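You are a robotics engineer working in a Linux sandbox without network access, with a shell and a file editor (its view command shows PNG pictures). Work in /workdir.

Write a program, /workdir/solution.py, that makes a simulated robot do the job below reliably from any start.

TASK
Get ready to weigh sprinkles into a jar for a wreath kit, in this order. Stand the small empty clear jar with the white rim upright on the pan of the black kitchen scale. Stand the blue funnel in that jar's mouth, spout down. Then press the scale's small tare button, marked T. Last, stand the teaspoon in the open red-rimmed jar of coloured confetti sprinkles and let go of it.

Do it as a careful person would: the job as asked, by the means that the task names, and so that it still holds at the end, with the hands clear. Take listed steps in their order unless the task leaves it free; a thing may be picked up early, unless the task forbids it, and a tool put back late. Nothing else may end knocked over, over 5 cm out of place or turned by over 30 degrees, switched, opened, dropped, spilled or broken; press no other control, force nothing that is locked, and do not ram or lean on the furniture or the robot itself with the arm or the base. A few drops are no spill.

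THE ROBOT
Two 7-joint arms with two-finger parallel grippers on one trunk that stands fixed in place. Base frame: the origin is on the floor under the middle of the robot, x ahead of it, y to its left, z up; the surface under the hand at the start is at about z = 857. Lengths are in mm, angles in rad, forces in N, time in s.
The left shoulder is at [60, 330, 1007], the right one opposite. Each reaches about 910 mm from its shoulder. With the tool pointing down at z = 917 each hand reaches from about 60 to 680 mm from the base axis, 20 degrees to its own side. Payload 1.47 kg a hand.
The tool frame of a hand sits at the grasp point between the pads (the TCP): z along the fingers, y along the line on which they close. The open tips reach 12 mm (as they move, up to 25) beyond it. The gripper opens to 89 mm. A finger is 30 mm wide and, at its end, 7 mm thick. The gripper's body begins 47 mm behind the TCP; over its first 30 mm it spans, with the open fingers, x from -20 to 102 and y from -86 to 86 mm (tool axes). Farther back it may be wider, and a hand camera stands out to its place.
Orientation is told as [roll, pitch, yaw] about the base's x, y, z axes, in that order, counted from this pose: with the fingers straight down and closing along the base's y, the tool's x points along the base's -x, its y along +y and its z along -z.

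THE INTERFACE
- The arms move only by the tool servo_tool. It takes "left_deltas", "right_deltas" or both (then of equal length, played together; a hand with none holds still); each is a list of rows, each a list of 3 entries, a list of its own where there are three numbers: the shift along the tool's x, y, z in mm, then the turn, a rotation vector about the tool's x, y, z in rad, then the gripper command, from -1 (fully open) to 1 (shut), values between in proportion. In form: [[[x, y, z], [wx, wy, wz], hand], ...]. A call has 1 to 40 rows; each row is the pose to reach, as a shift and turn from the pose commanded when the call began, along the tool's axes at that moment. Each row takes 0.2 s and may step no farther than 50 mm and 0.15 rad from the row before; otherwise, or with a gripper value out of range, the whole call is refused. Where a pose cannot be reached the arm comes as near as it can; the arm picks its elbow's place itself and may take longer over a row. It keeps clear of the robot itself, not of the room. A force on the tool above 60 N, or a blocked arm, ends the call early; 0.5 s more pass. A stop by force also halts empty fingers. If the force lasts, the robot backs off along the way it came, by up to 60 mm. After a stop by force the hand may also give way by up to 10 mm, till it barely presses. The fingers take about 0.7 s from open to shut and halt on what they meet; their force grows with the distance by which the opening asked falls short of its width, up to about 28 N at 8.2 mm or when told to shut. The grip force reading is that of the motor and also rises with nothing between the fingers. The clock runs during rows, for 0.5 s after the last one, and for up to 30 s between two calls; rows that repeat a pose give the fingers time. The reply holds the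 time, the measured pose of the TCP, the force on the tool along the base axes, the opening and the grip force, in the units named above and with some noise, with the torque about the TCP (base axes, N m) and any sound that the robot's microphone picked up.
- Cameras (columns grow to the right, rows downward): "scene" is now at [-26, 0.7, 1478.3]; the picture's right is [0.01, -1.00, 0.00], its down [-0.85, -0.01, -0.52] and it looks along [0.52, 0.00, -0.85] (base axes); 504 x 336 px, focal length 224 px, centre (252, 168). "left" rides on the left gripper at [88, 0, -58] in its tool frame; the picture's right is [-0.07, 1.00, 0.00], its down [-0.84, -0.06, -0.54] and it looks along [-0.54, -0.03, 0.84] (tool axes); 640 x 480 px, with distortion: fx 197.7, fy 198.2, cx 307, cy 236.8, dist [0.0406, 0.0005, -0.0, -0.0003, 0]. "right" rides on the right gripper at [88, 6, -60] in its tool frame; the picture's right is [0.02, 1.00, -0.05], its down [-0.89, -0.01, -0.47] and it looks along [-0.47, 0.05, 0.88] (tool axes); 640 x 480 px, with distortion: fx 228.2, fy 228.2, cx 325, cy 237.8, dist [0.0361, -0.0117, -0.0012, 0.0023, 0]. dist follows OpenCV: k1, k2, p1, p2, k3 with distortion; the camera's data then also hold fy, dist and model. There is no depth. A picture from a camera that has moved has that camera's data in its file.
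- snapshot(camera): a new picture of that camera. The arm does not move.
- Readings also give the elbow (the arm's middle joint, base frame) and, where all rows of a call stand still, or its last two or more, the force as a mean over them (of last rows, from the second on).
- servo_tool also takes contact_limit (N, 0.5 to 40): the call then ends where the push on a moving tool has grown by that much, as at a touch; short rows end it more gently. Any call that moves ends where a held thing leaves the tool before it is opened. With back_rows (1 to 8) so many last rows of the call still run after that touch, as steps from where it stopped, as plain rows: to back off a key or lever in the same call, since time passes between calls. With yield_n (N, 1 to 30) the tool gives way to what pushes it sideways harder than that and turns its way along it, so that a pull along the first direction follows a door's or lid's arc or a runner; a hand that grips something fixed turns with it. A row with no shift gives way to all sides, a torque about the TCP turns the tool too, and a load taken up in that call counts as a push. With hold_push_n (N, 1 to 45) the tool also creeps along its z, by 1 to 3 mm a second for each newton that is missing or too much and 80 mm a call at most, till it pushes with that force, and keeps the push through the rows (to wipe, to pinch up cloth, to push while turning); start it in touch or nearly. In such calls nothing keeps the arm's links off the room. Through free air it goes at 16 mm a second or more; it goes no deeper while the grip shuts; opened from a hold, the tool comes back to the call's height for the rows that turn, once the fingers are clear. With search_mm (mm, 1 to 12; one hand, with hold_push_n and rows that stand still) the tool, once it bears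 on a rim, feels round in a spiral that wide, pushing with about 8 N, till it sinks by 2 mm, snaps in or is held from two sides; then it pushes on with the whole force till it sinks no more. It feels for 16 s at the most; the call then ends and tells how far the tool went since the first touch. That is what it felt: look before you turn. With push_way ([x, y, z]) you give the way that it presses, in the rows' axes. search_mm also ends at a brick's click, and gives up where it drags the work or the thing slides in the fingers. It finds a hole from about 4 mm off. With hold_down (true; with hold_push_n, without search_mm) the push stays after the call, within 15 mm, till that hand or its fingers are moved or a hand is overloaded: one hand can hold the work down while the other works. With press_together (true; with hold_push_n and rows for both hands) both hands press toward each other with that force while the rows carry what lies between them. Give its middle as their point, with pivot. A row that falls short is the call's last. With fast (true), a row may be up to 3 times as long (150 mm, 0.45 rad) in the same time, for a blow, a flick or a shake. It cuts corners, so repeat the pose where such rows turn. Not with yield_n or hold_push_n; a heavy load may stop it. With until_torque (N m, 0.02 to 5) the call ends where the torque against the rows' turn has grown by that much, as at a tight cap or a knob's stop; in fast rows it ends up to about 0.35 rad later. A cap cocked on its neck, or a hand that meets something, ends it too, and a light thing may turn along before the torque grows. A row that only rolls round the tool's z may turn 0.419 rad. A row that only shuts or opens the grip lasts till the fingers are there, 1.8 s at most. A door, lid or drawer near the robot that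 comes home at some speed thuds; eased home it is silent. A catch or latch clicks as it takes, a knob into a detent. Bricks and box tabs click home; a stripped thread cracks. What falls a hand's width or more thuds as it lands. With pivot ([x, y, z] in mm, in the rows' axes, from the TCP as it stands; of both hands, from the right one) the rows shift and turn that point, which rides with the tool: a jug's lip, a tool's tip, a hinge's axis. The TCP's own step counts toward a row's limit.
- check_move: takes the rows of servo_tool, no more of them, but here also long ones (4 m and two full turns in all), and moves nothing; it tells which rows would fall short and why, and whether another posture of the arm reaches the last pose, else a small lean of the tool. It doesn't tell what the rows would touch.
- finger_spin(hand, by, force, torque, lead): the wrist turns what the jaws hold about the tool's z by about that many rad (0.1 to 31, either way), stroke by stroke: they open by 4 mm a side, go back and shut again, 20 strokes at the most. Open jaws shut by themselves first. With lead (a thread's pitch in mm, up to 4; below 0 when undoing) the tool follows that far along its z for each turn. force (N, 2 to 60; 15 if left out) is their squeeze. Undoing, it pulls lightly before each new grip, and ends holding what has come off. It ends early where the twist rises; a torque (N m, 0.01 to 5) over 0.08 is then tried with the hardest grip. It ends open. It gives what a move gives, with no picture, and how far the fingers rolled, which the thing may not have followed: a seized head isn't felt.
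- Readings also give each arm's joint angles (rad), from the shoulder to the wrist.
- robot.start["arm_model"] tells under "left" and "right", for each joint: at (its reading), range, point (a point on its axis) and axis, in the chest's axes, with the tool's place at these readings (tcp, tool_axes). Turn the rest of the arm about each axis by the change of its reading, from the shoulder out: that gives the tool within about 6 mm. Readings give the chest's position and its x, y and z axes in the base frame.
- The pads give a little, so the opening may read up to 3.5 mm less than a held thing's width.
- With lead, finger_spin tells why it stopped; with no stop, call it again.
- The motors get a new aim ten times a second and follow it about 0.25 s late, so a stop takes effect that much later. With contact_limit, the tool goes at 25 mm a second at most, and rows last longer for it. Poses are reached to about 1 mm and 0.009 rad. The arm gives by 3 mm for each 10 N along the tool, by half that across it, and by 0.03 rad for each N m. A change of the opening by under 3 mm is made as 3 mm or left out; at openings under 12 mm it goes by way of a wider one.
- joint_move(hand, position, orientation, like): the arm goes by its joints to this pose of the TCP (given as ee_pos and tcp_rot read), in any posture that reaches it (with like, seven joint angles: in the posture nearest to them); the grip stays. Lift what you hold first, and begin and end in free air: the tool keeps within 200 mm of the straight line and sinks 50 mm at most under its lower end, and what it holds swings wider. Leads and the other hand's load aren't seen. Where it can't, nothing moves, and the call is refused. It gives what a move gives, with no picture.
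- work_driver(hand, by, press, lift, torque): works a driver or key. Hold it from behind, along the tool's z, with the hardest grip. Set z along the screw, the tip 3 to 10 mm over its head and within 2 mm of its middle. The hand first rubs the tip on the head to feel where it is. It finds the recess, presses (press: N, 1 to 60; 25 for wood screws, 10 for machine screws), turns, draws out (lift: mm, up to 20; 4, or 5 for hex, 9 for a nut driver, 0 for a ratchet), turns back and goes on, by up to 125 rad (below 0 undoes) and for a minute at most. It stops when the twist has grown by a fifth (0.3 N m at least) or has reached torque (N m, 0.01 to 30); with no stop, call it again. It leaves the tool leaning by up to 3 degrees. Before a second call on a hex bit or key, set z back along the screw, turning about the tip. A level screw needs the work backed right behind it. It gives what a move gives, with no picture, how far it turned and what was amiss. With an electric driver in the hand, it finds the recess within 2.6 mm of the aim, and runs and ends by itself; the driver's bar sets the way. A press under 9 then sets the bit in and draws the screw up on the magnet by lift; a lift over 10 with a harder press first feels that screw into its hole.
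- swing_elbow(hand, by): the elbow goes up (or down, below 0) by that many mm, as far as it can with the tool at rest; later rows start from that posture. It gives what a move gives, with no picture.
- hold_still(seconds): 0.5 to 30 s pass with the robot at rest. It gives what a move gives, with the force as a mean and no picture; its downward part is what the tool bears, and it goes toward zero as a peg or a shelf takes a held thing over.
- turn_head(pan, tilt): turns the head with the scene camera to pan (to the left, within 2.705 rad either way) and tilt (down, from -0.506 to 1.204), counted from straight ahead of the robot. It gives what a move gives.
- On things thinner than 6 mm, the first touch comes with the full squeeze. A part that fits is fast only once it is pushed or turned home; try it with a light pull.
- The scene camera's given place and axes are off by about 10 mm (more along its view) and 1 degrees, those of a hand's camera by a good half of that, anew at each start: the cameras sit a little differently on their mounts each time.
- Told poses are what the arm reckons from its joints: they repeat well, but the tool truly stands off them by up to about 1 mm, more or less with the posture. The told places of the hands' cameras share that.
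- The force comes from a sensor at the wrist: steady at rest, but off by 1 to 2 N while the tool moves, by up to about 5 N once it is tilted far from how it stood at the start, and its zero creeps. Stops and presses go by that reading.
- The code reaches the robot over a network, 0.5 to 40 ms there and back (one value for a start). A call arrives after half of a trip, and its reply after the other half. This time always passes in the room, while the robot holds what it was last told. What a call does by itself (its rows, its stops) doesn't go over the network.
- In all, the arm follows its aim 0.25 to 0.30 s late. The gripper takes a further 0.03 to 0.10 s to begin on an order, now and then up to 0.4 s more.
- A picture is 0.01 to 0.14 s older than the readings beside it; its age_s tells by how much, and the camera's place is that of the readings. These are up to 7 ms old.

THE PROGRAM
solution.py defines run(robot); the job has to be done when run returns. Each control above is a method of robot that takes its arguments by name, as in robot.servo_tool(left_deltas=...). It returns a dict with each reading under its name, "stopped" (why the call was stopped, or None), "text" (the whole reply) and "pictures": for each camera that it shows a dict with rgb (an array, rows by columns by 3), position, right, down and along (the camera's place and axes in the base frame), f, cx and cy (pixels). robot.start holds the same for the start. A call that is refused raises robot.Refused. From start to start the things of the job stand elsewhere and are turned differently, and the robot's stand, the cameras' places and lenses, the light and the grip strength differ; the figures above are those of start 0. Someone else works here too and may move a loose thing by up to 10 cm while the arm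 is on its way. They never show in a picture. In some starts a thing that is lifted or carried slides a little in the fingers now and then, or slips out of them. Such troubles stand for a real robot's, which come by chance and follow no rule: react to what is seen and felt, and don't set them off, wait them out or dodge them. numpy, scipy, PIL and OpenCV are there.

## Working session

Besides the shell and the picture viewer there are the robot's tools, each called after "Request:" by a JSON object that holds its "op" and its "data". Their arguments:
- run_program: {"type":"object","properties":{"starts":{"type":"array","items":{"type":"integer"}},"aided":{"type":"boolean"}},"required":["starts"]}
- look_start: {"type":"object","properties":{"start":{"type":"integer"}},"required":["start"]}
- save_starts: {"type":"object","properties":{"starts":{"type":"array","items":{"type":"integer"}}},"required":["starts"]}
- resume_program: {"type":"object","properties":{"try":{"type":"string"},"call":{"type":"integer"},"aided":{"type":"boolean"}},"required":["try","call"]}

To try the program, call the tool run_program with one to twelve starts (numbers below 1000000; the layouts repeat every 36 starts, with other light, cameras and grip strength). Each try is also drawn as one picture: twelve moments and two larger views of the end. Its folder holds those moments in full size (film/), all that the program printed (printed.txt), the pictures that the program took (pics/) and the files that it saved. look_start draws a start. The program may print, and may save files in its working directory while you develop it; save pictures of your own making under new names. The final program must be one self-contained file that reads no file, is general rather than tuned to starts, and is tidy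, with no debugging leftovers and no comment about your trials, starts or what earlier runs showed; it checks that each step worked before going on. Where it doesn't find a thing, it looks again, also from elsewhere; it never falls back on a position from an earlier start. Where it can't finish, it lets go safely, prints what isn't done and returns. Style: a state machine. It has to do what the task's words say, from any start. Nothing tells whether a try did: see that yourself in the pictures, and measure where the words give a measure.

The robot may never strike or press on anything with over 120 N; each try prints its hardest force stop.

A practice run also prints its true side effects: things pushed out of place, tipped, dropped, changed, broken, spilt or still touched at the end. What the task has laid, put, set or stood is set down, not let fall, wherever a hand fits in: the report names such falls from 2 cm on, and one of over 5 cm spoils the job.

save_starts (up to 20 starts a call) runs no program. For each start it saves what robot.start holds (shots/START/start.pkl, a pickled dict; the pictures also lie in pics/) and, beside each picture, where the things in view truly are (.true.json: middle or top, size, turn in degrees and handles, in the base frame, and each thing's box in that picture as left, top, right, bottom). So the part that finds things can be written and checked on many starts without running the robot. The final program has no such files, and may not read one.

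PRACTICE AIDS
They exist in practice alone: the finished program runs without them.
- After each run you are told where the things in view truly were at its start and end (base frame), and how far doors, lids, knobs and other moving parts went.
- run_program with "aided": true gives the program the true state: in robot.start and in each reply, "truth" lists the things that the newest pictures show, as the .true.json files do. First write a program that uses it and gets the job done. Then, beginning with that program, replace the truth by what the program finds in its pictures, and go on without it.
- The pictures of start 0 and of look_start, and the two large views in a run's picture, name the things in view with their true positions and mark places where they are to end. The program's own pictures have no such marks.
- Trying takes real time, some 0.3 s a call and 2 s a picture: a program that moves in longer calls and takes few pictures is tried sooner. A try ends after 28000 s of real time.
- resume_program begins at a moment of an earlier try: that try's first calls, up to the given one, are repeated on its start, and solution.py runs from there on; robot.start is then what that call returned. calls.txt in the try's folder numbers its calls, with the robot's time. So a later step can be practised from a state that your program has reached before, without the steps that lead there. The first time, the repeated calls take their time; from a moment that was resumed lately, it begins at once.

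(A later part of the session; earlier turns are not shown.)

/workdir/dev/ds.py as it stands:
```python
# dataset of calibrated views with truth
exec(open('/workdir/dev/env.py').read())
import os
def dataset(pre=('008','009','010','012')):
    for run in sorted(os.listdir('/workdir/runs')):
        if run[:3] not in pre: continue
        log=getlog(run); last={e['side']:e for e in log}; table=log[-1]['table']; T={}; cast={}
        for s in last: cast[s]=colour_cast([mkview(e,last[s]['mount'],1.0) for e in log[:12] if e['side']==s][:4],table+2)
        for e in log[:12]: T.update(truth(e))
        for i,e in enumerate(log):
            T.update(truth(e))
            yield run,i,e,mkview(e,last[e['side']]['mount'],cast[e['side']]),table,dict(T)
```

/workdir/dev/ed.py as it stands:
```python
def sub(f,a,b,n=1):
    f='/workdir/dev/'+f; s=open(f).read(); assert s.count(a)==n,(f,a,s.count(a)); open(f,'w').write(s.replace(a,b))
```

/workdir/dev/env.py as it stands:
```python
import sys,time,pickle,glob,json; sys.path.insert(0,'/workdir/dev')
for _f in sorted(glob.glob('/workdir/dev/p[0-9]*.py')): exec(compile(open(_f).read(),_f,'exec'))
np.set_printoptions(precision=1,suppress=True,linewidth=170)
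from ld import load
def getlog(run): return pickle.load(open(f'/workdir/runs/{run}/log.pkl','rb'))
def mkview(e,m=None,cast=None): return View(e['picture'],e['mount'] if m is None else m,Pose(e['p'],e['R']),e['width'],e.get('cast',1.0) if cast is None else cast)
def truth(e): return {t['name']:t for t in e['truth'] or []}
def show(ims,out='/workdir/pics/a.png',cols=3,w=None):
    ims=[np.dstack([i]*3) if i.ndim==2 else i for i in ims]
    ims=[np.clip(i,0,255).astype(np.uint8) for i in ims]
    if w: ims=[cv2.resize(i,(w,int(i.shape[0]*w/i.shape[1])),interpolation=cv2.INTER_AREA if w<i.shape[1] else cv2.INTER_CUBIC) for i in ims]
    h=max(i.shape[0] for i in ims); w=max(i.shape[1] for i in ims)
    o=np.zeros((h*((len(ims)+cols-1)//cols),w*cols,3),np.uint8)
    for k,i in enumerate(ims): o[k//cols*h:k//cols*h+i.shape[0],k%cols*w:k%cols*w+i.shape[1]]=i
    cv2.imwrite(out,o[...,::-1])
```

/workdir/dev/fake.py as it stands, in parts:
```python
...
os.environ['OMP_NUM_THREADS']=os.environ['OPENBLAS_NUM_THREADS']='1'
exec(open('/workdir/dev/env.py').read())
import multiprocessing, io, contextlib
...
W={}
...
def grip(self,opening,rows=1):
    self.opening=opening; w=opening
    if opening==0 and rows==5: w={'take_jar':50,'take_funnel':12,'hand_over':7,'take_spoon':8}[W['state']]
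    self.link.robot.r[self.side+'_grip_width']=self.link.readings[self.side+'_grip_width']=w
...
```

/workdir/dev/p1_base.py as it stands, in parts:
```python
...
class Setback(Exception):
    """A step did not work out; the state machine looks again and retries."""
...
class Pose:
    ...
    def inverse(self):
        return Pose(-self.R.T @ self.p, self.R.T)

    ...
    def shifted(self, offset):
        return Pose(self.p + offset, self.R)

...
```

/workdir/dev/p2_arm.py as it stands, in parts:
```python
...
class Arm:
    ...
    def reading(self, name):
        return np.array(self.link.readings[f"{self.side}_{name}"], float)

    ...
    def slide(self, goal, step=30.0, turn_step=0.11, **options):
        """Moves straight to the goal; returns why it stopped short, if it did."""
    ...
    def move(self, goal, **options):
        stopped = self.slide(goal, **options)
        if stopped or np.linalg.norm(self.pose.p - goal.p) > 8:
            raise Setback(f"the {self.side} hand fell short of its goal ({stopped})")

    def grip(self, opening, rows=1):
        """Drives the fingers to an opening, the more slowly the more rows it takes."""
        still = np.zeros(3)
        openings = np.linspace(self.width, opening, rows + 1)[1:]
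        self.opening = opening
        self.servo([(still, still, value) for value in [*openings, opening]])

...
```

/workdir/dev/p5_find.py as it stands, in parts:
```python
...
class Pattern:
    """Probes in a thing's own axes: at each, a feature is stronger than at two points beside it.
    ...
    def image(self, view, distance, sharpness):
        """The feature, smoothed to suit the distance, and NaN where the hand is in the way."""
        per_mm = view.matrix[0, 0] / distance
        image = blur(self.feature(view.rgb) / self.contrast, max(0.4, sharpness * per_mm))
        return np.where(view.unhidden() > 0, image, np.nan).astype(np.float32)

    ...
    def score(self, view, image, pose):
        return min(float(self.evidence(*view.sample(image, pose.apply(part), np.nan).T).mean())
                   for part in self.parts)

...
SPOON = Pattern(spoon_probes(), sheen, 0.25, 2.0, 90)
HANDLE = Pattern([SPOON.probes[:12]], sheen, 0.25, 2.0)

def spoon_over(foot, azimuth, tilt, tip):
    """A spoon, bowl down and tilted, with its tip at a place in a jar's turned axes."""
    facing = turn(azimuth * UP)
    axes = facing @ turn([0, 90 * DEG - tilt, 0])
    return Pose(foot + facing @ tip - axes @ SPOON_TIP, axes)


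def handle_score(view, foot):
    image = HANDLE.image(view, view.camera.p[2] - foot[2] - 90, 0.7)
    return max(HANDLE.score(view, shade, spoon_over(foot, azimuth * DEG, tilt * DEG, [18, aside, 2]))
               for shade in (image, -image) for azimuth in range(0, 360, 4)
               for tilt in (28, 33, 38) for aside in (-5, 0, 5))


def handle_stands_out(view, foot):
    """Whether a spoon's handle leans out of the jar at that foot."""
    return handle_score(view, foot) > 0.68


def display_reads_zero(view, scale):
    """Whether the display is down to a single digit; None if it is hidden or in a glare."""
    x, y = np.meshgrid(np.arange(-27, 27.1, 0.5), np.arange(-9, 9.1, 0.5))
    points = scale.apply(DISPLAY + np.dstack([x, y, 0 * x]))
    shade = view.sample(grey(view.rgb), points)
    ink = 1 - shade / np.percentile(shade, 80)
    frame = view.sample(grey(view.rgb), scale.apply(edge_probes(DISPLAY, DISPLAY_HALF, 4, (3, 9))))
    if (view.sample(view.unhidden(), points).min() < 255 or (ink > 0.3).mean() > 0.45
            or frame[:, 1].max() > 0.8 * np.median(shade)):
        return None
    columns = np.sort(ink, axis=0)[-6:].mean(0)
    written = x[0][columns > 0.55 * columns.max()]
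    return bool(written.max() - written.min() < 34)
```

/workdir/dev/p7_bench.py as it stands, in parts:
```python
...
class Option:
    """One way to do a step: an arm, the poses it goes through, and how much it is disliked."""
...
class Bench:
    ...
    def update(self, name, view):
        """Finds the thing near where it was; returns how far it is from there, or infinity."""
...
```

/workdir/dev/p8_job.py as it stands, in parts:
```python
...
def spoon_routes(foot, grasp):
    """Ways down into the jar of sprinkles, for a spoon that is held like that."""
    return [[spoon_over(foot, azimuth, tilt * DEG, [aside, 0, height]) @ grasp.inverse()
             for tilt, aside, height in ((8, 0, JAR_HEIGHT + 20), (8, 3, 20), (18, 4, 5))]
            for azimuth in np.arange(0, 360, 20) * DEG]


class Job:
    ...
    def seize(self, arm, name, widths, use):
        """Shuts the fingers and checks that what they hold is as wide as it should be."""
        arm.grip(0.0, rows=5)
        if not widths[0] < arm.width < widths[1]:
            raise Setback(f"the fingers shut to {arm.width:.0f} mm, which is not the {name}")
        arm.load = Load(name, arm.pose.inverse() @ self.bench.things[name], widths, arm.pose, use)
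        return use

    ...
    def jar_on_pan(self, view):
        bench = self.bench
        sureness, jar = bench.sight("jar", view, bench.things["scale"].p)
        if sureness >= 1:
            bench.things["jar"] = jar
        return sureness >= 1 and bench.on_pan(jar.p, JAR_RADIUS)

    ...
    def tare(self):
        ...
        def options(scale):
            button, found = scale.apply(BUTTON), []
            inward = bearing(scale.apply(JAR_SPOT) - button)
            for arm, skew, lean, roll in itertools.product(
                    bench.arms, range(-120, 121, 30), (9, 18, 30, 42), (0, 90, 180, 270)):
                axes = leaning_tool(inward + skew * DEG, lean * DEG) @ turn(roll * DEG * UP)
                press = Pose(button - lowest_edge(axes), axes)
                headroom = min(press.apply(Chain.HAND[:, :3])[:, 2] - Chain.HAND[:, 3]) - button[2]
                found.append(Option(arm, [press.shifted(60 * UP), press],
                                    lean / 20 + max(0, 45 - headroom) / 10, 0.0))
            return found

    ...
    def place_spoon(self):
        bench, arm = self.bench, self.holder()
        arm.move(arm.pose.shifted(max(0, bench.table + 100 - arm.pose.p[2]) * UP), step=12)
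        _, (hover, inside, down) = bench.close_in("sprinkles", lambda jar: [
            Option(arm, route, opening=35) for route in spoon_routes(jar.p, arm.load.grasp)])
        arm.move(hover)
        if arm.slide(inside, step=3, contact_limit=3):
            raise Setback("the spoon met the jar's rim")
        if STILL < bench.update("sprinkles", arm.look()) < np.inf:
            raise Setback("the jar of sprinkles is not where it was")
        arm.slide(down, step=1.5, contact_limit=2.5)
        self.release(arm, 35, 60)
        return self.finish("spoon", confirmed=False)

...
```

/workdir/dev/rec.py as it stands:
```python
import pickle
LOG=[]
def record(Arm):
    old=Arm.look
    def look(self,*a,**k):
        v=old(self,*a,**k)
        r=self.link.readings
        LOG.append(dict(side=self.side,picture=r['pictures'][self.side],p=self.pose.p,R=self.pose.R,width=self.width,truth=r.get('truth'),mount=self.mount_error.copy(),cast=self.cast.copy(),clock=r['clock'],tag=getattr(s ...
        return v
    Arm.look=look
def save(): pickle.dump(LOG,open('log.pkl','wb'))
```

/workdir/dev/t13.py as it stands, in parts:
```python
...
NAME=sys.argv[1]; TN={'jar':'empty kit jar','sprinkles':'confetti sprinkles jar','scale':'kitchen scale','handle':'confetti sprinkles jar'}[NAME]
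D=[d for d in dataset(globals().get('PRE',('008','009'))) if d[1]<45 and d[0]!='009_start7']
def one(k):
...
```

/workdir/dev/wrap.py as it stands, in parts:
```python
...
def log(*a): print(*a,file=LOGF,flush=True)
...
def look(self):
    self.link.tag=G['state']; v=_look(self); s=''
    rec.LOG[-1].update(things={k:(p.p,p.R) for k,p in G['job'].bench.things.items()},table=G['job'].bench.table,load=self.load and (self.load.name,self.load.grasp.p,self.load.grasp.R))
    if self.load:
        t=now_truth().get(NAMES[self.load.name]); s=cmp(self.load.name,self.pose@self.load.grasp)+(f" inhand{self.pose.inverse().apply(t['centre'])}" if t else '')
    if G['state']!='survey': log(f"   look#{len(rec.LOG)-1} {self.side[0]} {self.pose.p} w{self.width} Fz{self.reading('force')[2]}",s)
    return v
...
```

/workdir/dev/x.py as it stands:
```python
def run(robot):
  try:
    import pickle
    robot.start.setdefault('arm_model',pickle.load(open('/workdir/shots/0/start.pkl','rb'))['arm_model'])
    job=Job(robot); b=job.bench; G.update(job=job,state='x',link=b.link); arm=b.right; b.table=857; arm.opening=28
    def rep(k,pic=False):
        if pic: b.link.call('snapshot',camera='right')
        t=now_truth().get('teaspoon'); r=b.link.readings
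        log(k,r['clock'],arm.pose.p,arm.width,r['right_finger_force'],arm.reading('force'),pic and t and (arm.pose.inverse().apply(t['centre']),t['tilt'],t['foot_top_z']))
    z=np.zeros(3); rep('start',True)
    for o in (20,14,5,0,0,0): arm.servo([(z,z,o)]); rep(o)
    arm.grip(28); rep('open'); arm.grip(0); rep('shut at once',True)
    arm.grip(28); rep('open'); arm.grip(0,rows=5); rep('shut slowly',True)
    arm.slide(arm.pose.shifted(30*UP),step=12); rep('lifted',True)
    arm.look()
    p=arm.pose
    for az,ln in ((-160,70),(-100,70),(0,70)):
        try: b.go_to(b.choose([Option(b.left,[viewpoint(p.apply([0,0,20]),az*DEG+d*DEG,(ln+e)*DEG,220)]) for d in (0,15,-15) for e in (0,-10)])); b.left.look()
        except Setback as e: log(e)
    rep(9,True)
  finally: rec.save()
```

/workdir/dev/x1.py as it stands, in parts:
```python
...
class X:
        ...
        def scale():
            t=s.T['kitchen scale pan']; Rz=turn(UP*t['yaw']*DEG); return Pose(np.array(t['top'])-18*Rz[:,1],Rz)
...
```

View /workdir/pics/a.png

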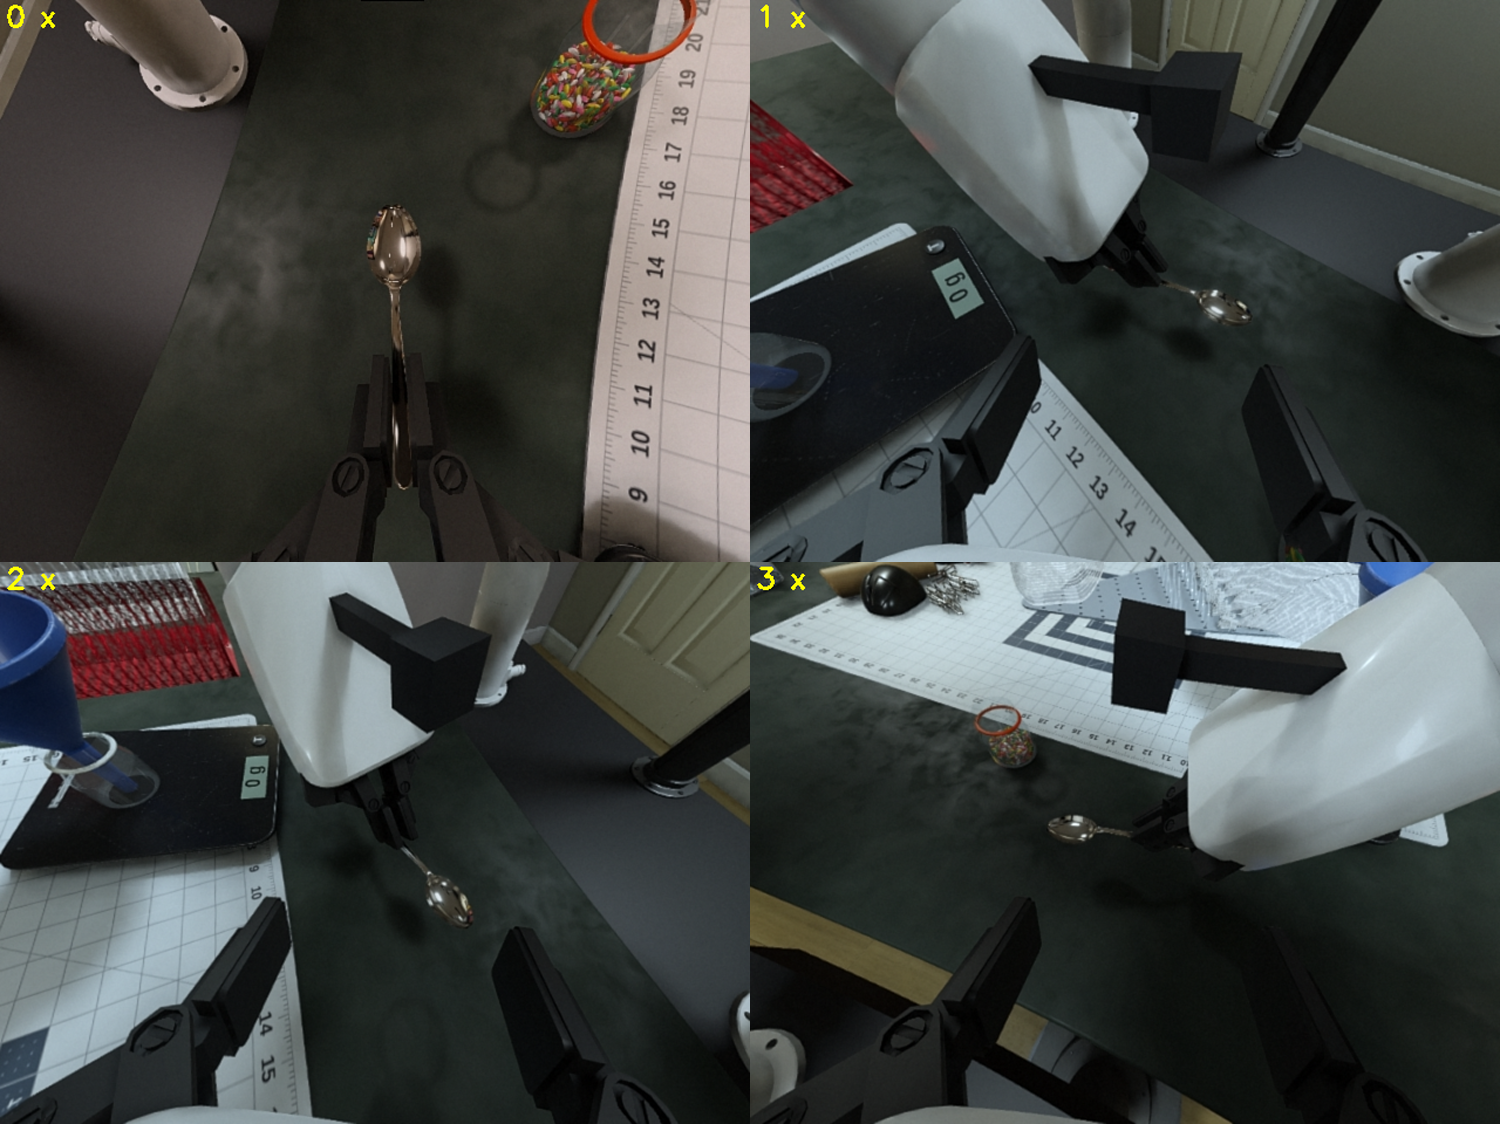

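```bash
cd /workdir/dev; python - <<'EOF'
s=open('x.py').read()
a=s.index("    for o in (20"); b=s.index("  finally")
s=s[:a]+'''    arm.grip(15,rows=3); rep('near'); arm.grip(0); rep('shut at once',True)
    p=arm.pose
    for h,st in ((70,12),(260,30),(70,30),(260,30)): arm.slide(p.shifted(h*UP),step=st); rep('lifted',True)
'''+s[b:]
open('x.py','w').write(s)
EOF
```

```text
(no output)
```

Request:
{"op": "resume_program", "data": {"try": "013_start14", "call": 156, "aided": true}}

```text
start 14: the program ran to its end; ended at 267 s after 12 calls; force stops 0; side effects: spoon is still touched; picture: runs/016_start14/film.png
truly, at the start (base frame, mm): empty kit jar middle [573.0, 213.0, 889.0], turned -76.0 degrees; kitchen scale pan top [612.0, -103.0, 877.0], turned -101.0 degrees; funnel middle [379.0, -106.0, 919.0], turned 160.0 degrees; kitchen scale tare button middle [500.0, -138.0, 878.0], slid to -0.0 (shut 0.0, open 2.0); teaspoon middle [388.0, 68.0, 864.0], turned 107.0 degrees; confetti sprinkles jar middle [464.0, 247.0, 887.0], turned 127.0 degrees; kitchen scale middle [594.0, -99.0, 868.0], turned -101.0 degrees
truly, at the end (base frame, mm): empty kit jar middle [625.0, -99.0, 907.0], turned -100.0 degrees; kitchen scale pan top [612.0, -103.0, 877.0], turned -101.0 degrees; funnel middle [625.0, -87.0, 943.0], turned 81.0 degrees; teaspoon middle [387.0, 68.0, 1124.0], turned 105.0 degrees; confetti sprinkles jar middle [464.0, 247.0, 887.0], turned 127.0 degrees; kitchen scale middle [594.0, -99.0, 868.0], turned -101.0 degrees; left mouse button middle [663.0, 601.0, 883.0], slid to -0.0 (shut 0.0, open 1.0); scroll wheel middle [657.0, 615.0, 880.0], turned to 0.0 degrees (shut 0.0, open 360.0); right mouse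 button middle [660.0, 630.0, 883.0], slid to -0.0 (shut 0.0, open 1.0)
truly, parts that move: kitchen scale tare button slides from 0 (shut) to 2 (open) mm: -0 at the start, -0 to -0 on the way, -0 at the end; left mouse button slides from 0 (shut) to 1 (open) mm: -0 at the start, -0 to -0 on the way, -0 at the end; right mouse button slides from 0 (shut) to 1 (open) mm: -0 at the start, -0 to -0 on the way, -0 at the end; scroll wheel turns from 0 (shut) to 360 (open) degrees: 0 at the start, 0 to 0 on the way, 0 at the end
```

```bash
cd /workdir/dev; cut -c1-180 ../runs/016_start14/log.txt
```

```text
start 255.1 [396.   35.9 886.5] 28.1 0.0 [1.2 0.8 0.4] (array([12.1,  1.2, 38.1]), 0, [857.0, 871.0])
near 256.9 [396.   35.9 886.5] 14.8 0.2 [1.  0.6 0.5] False
shut at once 258.1 [395.9  35.9 886.5] 8.1 27.9 [1.2 0.7 0.5] (array([12.3,  0.3, 38.3]), 1, [856.0, 871.0])
lifted 260.1 [395.   35.8 957.1] 8.1 28.0 [1.  0.7 0.2] (array([12.6,  0.2, 38. ]), 1, [927.0, 942.0])
lifted 262.3 [ 396.5   36.6 1146.3] 8.1 27.9 [1.1 0.9 0.1] (array([12.8, -0.2, 38.4]), 1, [1116.0, 1131.0])
lifted 264.4 [395.6  35.4 955.9] 8.1 27.7 [1.2 0.7 0. ] (array([12.6, -0.2, 39. ]), 1, [926.0, 941.0])
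lifted 266.6 [ 396.2   35.9 1146.5] 8.1 27.9 [1.1 1.  0.3] (array([12.4,  0. , 38.3]), 1, [1117.0, 1131.0])
```

```bash
cd /workdir/dev; python - <<'EOF'
from ed import sub
sub('p8_job.py','''        """Shuts the fingers and checks that what they hold is as wide as it should be."""
        arm.grip(0.0, rows=5)
        if not widths[0] < arm.width < widths[1]:
            raise Setback(f"the fingers shut to {arm.width:.0f} mm, which is not the {name}")
''','''        """Eases the fingers up to the thing, shuts them hard, and checks width and force."""
        arm.grip(widths[1], rows=4)
        arm.grip(0.0)
        if not widths[0] < arm.width < widths[1]:
            raise Setback(f"the fingers shut to {arm.width:.0f} mm, which is not the {name}")
        if arm.reading("finger_force") < 10:
            raise Setback(f"the grip on the {name} is weak")
''')
sub('wrap.py',"w{self.width} Fz","w{self.width} f{self.reading('finger_force')} Fz")
sub('fake.py',"if opening==0 and rows==5: w={'take_jar':50,'take_funnel':12,'hand_over':7,'take_spoon':8}[W['state']]","if opening==0: w={'take_jar':50,'take_funnel':12,'hand_over':7,'take_spoon':8}.get(W['state'],0)\n    self.link.readings[self.side+'_finger_force']=25")
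EOF
grep -A3 "look#44" ../runs/013_start15/log.txt | cut -c1-170; grep -B2 "handle" ../runs/013_start7/log.txt | cut -c1-150; grep -A22 "^TARE" ../runs/013_start14/log.txt | cut -c1-150 | grep -v plan
cat > pick.py <<'EOF'
exec(open('/workdir/dev/env.py').read())
ims=[]; w=int(sys.argv[1])
for a in sys.argv[2:]:
    run,idx=a.split(':'); log=getlog(run)
    for i in idx.split(','):
        e=log[int(i)]; im=(255*(e['picture']['rgb']/255.)**.75).astype(np.uint8); cv2.putText(im,f"{run} {i} {e['tag']}",(5,22),0,0.7,(255,255,0),2); ims.append(im)
show(ims,cols=1500//w,w=w)
EOF
```

```text
   look#44 l [ 430.4  347.2 1029.2] w8.0 Fz-0.2 spoon@[ 411.6  347.2 1001.2] err[ 0.6 -0.8  2.2] tilt83 inhand[18.8 -0.6 30.6]
     update moved inf score 0.74 sprinkles@[421.7 346.6 882. ] err[-1.3 -0.4 -0. ] tilt0
   plan r az62 lean25 cam62 pen0.9 q[ 1.1  0.6  0.   1.1 -0.   1.   0. ]
   stop call259 t452.3 [350.1, 509.8, 1156.5] stopped (left hand): the held thing left the tool; the commanded pose is no heard: thud
   look#31 r [ 251.4   27.1 1126.7] w88.5 Fz0.2 
     update moved 1.0 score 1.56 sprinkles@[264.6  52.9 877.8] err[ 1.6 -0.1 -0.2] tilt0
     handle 0.62
--
   look#32 r [ 249.    76.7 1126.9] w88.5 Fz0.1 
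     update moved 1.0 score 1.27 sprinkles@[263.8  52.4 877.8] err[ 0.8 -0.6 -0.2] tilt0
     handle 0.37
--
   look#50 r [ 250.5   27.6 1126.8] w88.5 Fz0.4 
     update moved 0.9 score 1.50 sprinkles@[264.7  52.4 877.8] err[ 1.7 -0.6 -0.2] tilt0
     handle 0.70
TARE t191.4 call114
   look#24 l [ 502.3 -138.2  965.2] w0.0 Fz-0.2 
     update moved inf score 0.47 scale@[594.1 -99.1 867.5] err[ 0.1 -0.1 -0.5] tilt0
   look#25 l [ 570.7  -80.3 1055.3] w88.9 Fz-0.6 
   look#26 r [ 597.   -78.5 1057.2] w88.9 Fz0.2 
   look#27 r [ 598.5  -13.5 1105.1] w88.9 Fz0.7 
   look#28 r [ 501.5 -135.2  965.2] w0.0 Fz0.4 
     update moved 0.0 score 1.23 scale@[594.1 -99.1 867.5] err[ 0.1 -0.1 -0.5] tilt0
   stop call144 t234.6 [501.7, -134.6, 902.8] stopped in row 21 (right hand): the force on the tool changed by as much as heard: click
   look#29 r [ 501.5 -134.9  963.3] w0.0 Fz0.3 
     zero True
TAKE_SPOON t237.5 call147
   look#30 r [397.7  35.  965.3] w40.0 Fz0.3 
     update moved 2.3 score 1.64 spoon@[385.3  70.  863.7] err[-2.7  2.  -0.3] tilt0
   stop call155 t254.2 [395.9, 35.6, 885.4] stopped in row 17 (right hand): the force on the tool changed by as much as
PLACE_SPOON t261.9 call157
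```

```bash
cd /workdir/dev; python pick.py 500 013_start15:44 013_start7:30,31,32,33,50 013_start14:24,25,26; sed -n '/look#30/,/look#34/p' ../runs/013_start7/log.txt | cut -c1-150
```

```text
   look#30 r [ 520.1 -128.1 1156.4] w88.5 Fz0.2 
     update moved 0.0 score 1.52 scale@[ 591.6 -124.3  858.8] err[ 0.6 -1.3 -0.2] tilt0
     zero True
     jar_on_pan False sure 0.22 jar@[ 622.2 -120.3  897.8] err[ 0.2  0.7 -0.2] tilt0
     fit 0.91 tilt176.7 tip[ 621.  -126.8  875.8] funnel@[ 611.  -123.2  938.2] err[-18.    3.8   3.2] tilt180
   plan r az62 lean25 cam62 pen0.3 q[ 1.  -0.6  0.1  2.3  0.   1.  -0. ]
   look#31 r [ 251.4   27.1 1126.7] w88.5 Fz0.2 
     update moved 1.0 score 1.56 sprinkles@[264.6  52.9 877.8] err[ 1.6 -0.1 -0.2] tilt0
     handle 0.62
   plan r az122 lean10 cam122 pen0.0 q[ 1.1 -0.2 -0.1  1.8  0.1  1.4 -1.1]
   look#32 r [ 249.    76.7 1126.9] w88.5 Fz0.1 
     update moved 1.0 score 1.27 sprinkles@[263.8  52.4 877.8] err[ 0.8 -0.6 -0.2] tilt0
     handle 0.37
   plan r az2 lean10 cam2 pen0.0 q[ 1.  -0.2  0.1  1.8 -0.1  1.4  1.1]
   look#33 r [ 293.7   52.8 1126.4] w88.5 Fz0.1 
     update moved inf score 1.00 sprinkles@[263.8  52.4 877.8] err[ 0.8 -0.6 -0.2] tilt0
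TAKE_SPOON t287.1 call170
   plan r az65 lean25 cam65 pen0.1 q[ 1.2 -0.6 -0.   2.5 -0.   0.8  0. ]
   look#34 r [ 229.3   32.8 1047.4] w88.5 Fz0.5 
```

View /workdir/pics/a.png

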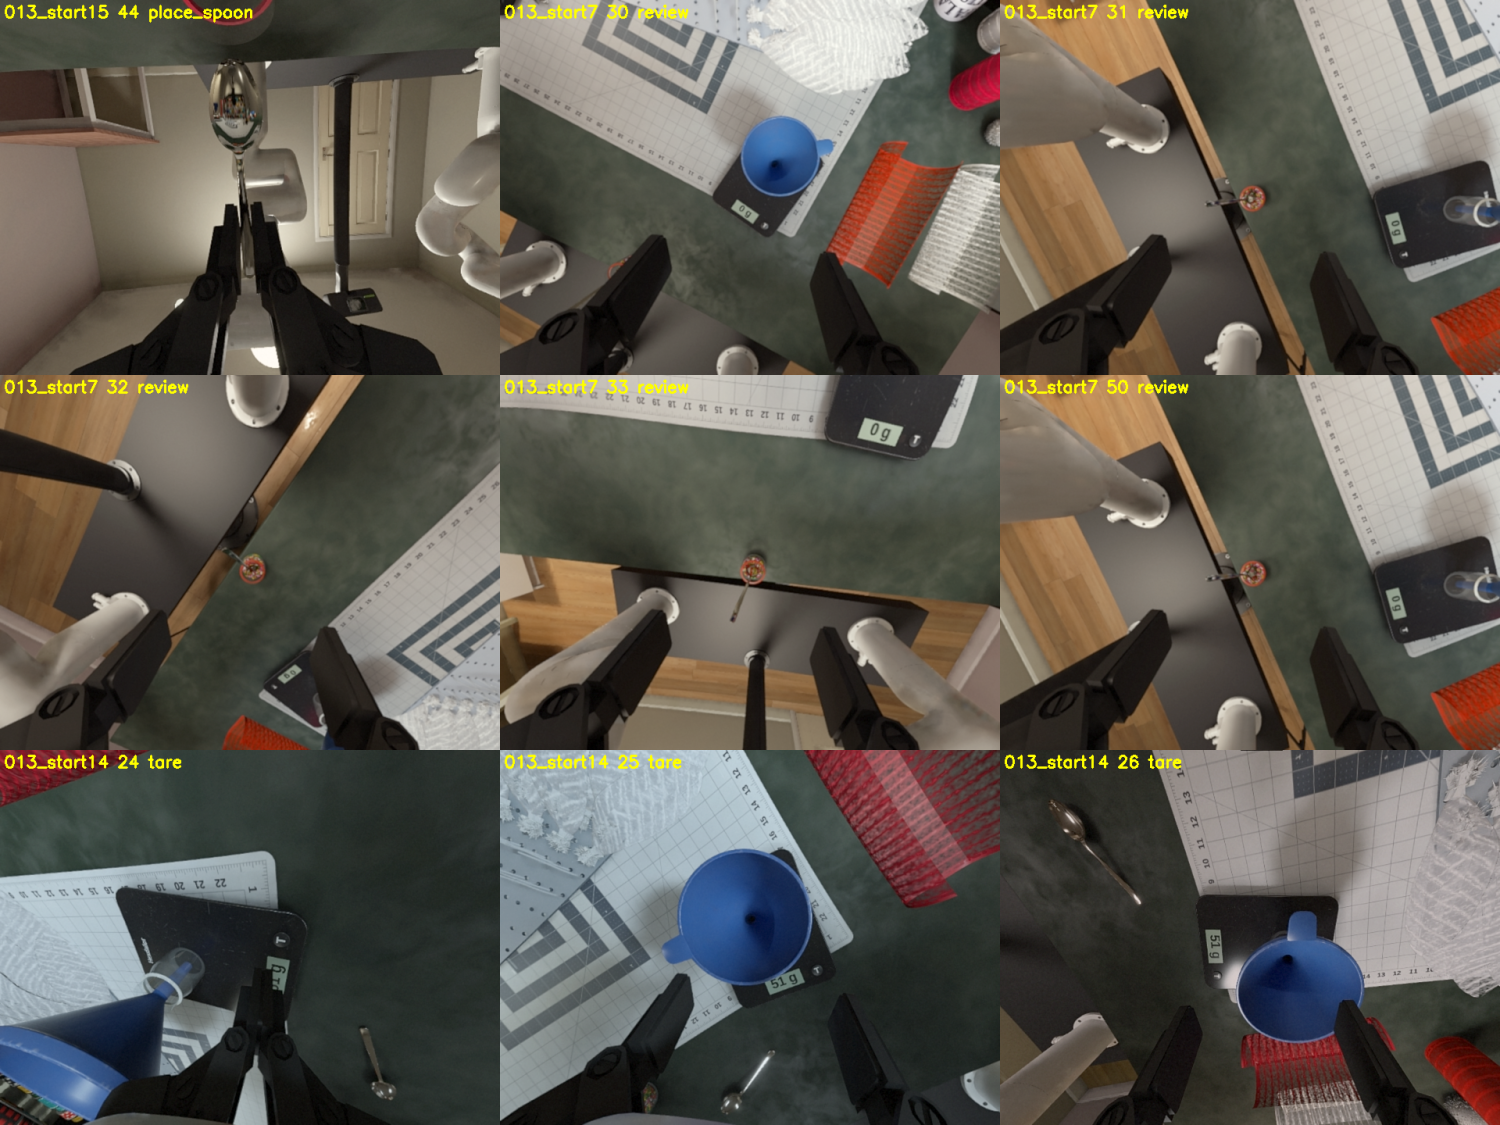

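```bash
cd /workdir/dev; python - <<'EOF'
from ed import sub
f='p8_job.py'
sub(f,'''    """Ways down into the jar of sprinkles, for a spoon that is held like that."""
    return [[spoon_over(foot, azimuth, tilt * DEG, [aside, 0, height]) @ grasp.inverse()
             for tilt, aside, height in ((8, 0, JAR_HEIGHT + 20), (8, 3, 20), (18, 4, 5))]
            for azimuth in np.arange(0, 360, 20) * DEG]
''','''    """Ways for a spoon that is held like that: in sight of the jar, over it, inside it, down."""
    stages = ((40, 0, JAR_HEIGHT + 30), (8, 0, JAR_HEIGHT + 20), (8, 3, 20), (18, 4, 5))
    return [[spoon_over(foot, azimuth, tilt * DEG, [aside, 0, height]) @ grasp.inverse()
             for tilt, aside, height in stages] for azimuth in np.arange(0, 360, 20) * DEG]
''')
sub(f,'_, (hover, inside, down) =','_, (_, hover, inside, down) =')
sub(f,'        arm.move(hover)\n','        arm.move(hover, turn_step=0.08)\n')
sub(f,'''                found.append(Option(arm, [press.shifted(60 * UP), press],
                                    lean / 20 + max(0, 45 - headroom) / 10, 0.0))
''','''                hides_display = axes[:, 0] @ scale.R[:, 0] > 0.6
                found.append(Option(arm, [press.shifted(60 * UP), press],
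                                    lean / 20 + max(0, 45 - headroom) / 10 + hides_display, 0.0))
''')
sub(f,'''        bench = self.bench
        return (bench.update("sprinkles", view) < np.inf
                and handle_stands_out(view, bench.things["sprinkles"].p))
''','''        self.bench.update("sprinkles", view)
        return handle_score(view, self.bench.things["sprinkles"].p) > 0.62
''')
s=open('p5_find.py').read()
a=s.index('def handle_score'); b=s.index('def display_reads_zero')
s=s[:a]+'''def handle_score(view, foot):
    """How well (up to 1) a light or dark streak fits a handle that leans out of the jar there."""
    spoons = [spoon_over(foot, azimuth * DEG, tilt * DEG, [18, aside, 2])
              for azimuth in range(0, 360, 4) for tilt in (28, 33, 38) for aside in (-5, 0, 5)]
    images = [handle.image(view, view.camera.p[2] - foot[2] - 90, 0.7) for handle in HANDLES]
    return max(handle.score(view, shade, spoon) for handle, image in zip(HANDLES, images)
               for shade in (image, -image) for spoon in spoons)


'''+s[b:]
s=s.replace("HANDLE = Pattern([SPOON.probes[:12]], sheen, 0.25, 2.0)","HANDLES = [Pattern([SPOON.probes[:12]], feature, 0.25, 2.0) for feature in (sheen, brightness)]")
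open('p5_find.py','w').write(s)
sub('t13.py',"if d[1]<45 and","if (d[1]<45 or NAME=='handle') and")
EOF
python t13.py handle "PRE=('008','009','013')"; python t12.py "PRE=('013',)"; python -c "
import cv2,numpy as np
cv2.imwrite('/workdir/pics/a.png',np.vstack([cv2.imread('/workdir/pics/%s.png'%n)[:h,:1450] for n,h in(('a',900),('handle',250))]))"
```

```text
handle pos 21 0.33 0.36 0.43 0.45 0.64 0.65 0.68 0.78 0.85 0.85 0.90 0.96 0.98 0.99 0.99 1.00 1.00 1.00 1.00 1.00 median 0.90
neg 102 0.97 0.87 0.86 0.80 0.80 0.67 0.67 0.63 0.62 0.60 0.60 0.59 0.58 0.57 0.56 0.54
miss 0
pos 54 0.42 0.50 0.56 0.63 0.64 0.66 0.66 0.81 0.83 0.83 0.86 0.87 0.99 1.04 1.18 1.20 1.22 1.28 1.37 1.39 1.40 1.41 1.42 1.44 1.48
neg 217 1.14 1.07 0.98 0.95 0.95 0.94 0.92 0.91 0.90 0.90 0.90 0.90
miss 48
mat
close 0.42/2.1 0.50/1.8 0.56/1.4 0.63/2.9 0.64/4.0 0.66/2.0 0.66/1.6 0.81/0.4 0.83/3.5 0.86/1.2 0.87/1.4 0.99/7.3 1.04/1.0 1.28/2.4 1.40/1.7 1.41/2.3 1.44/2.6 1.49/2.8 1.56/0.6 1.56/3.5 1.57/2.8 1.57/3.7 1.58/3.1 1.60/0.5 1.60/3.0 1.61/0.8 1.64/2.0 1.64/0.6 1.64/2.6 1.65/2.6 1.67/0.6 1.67/2.0 1.67/1.1
```

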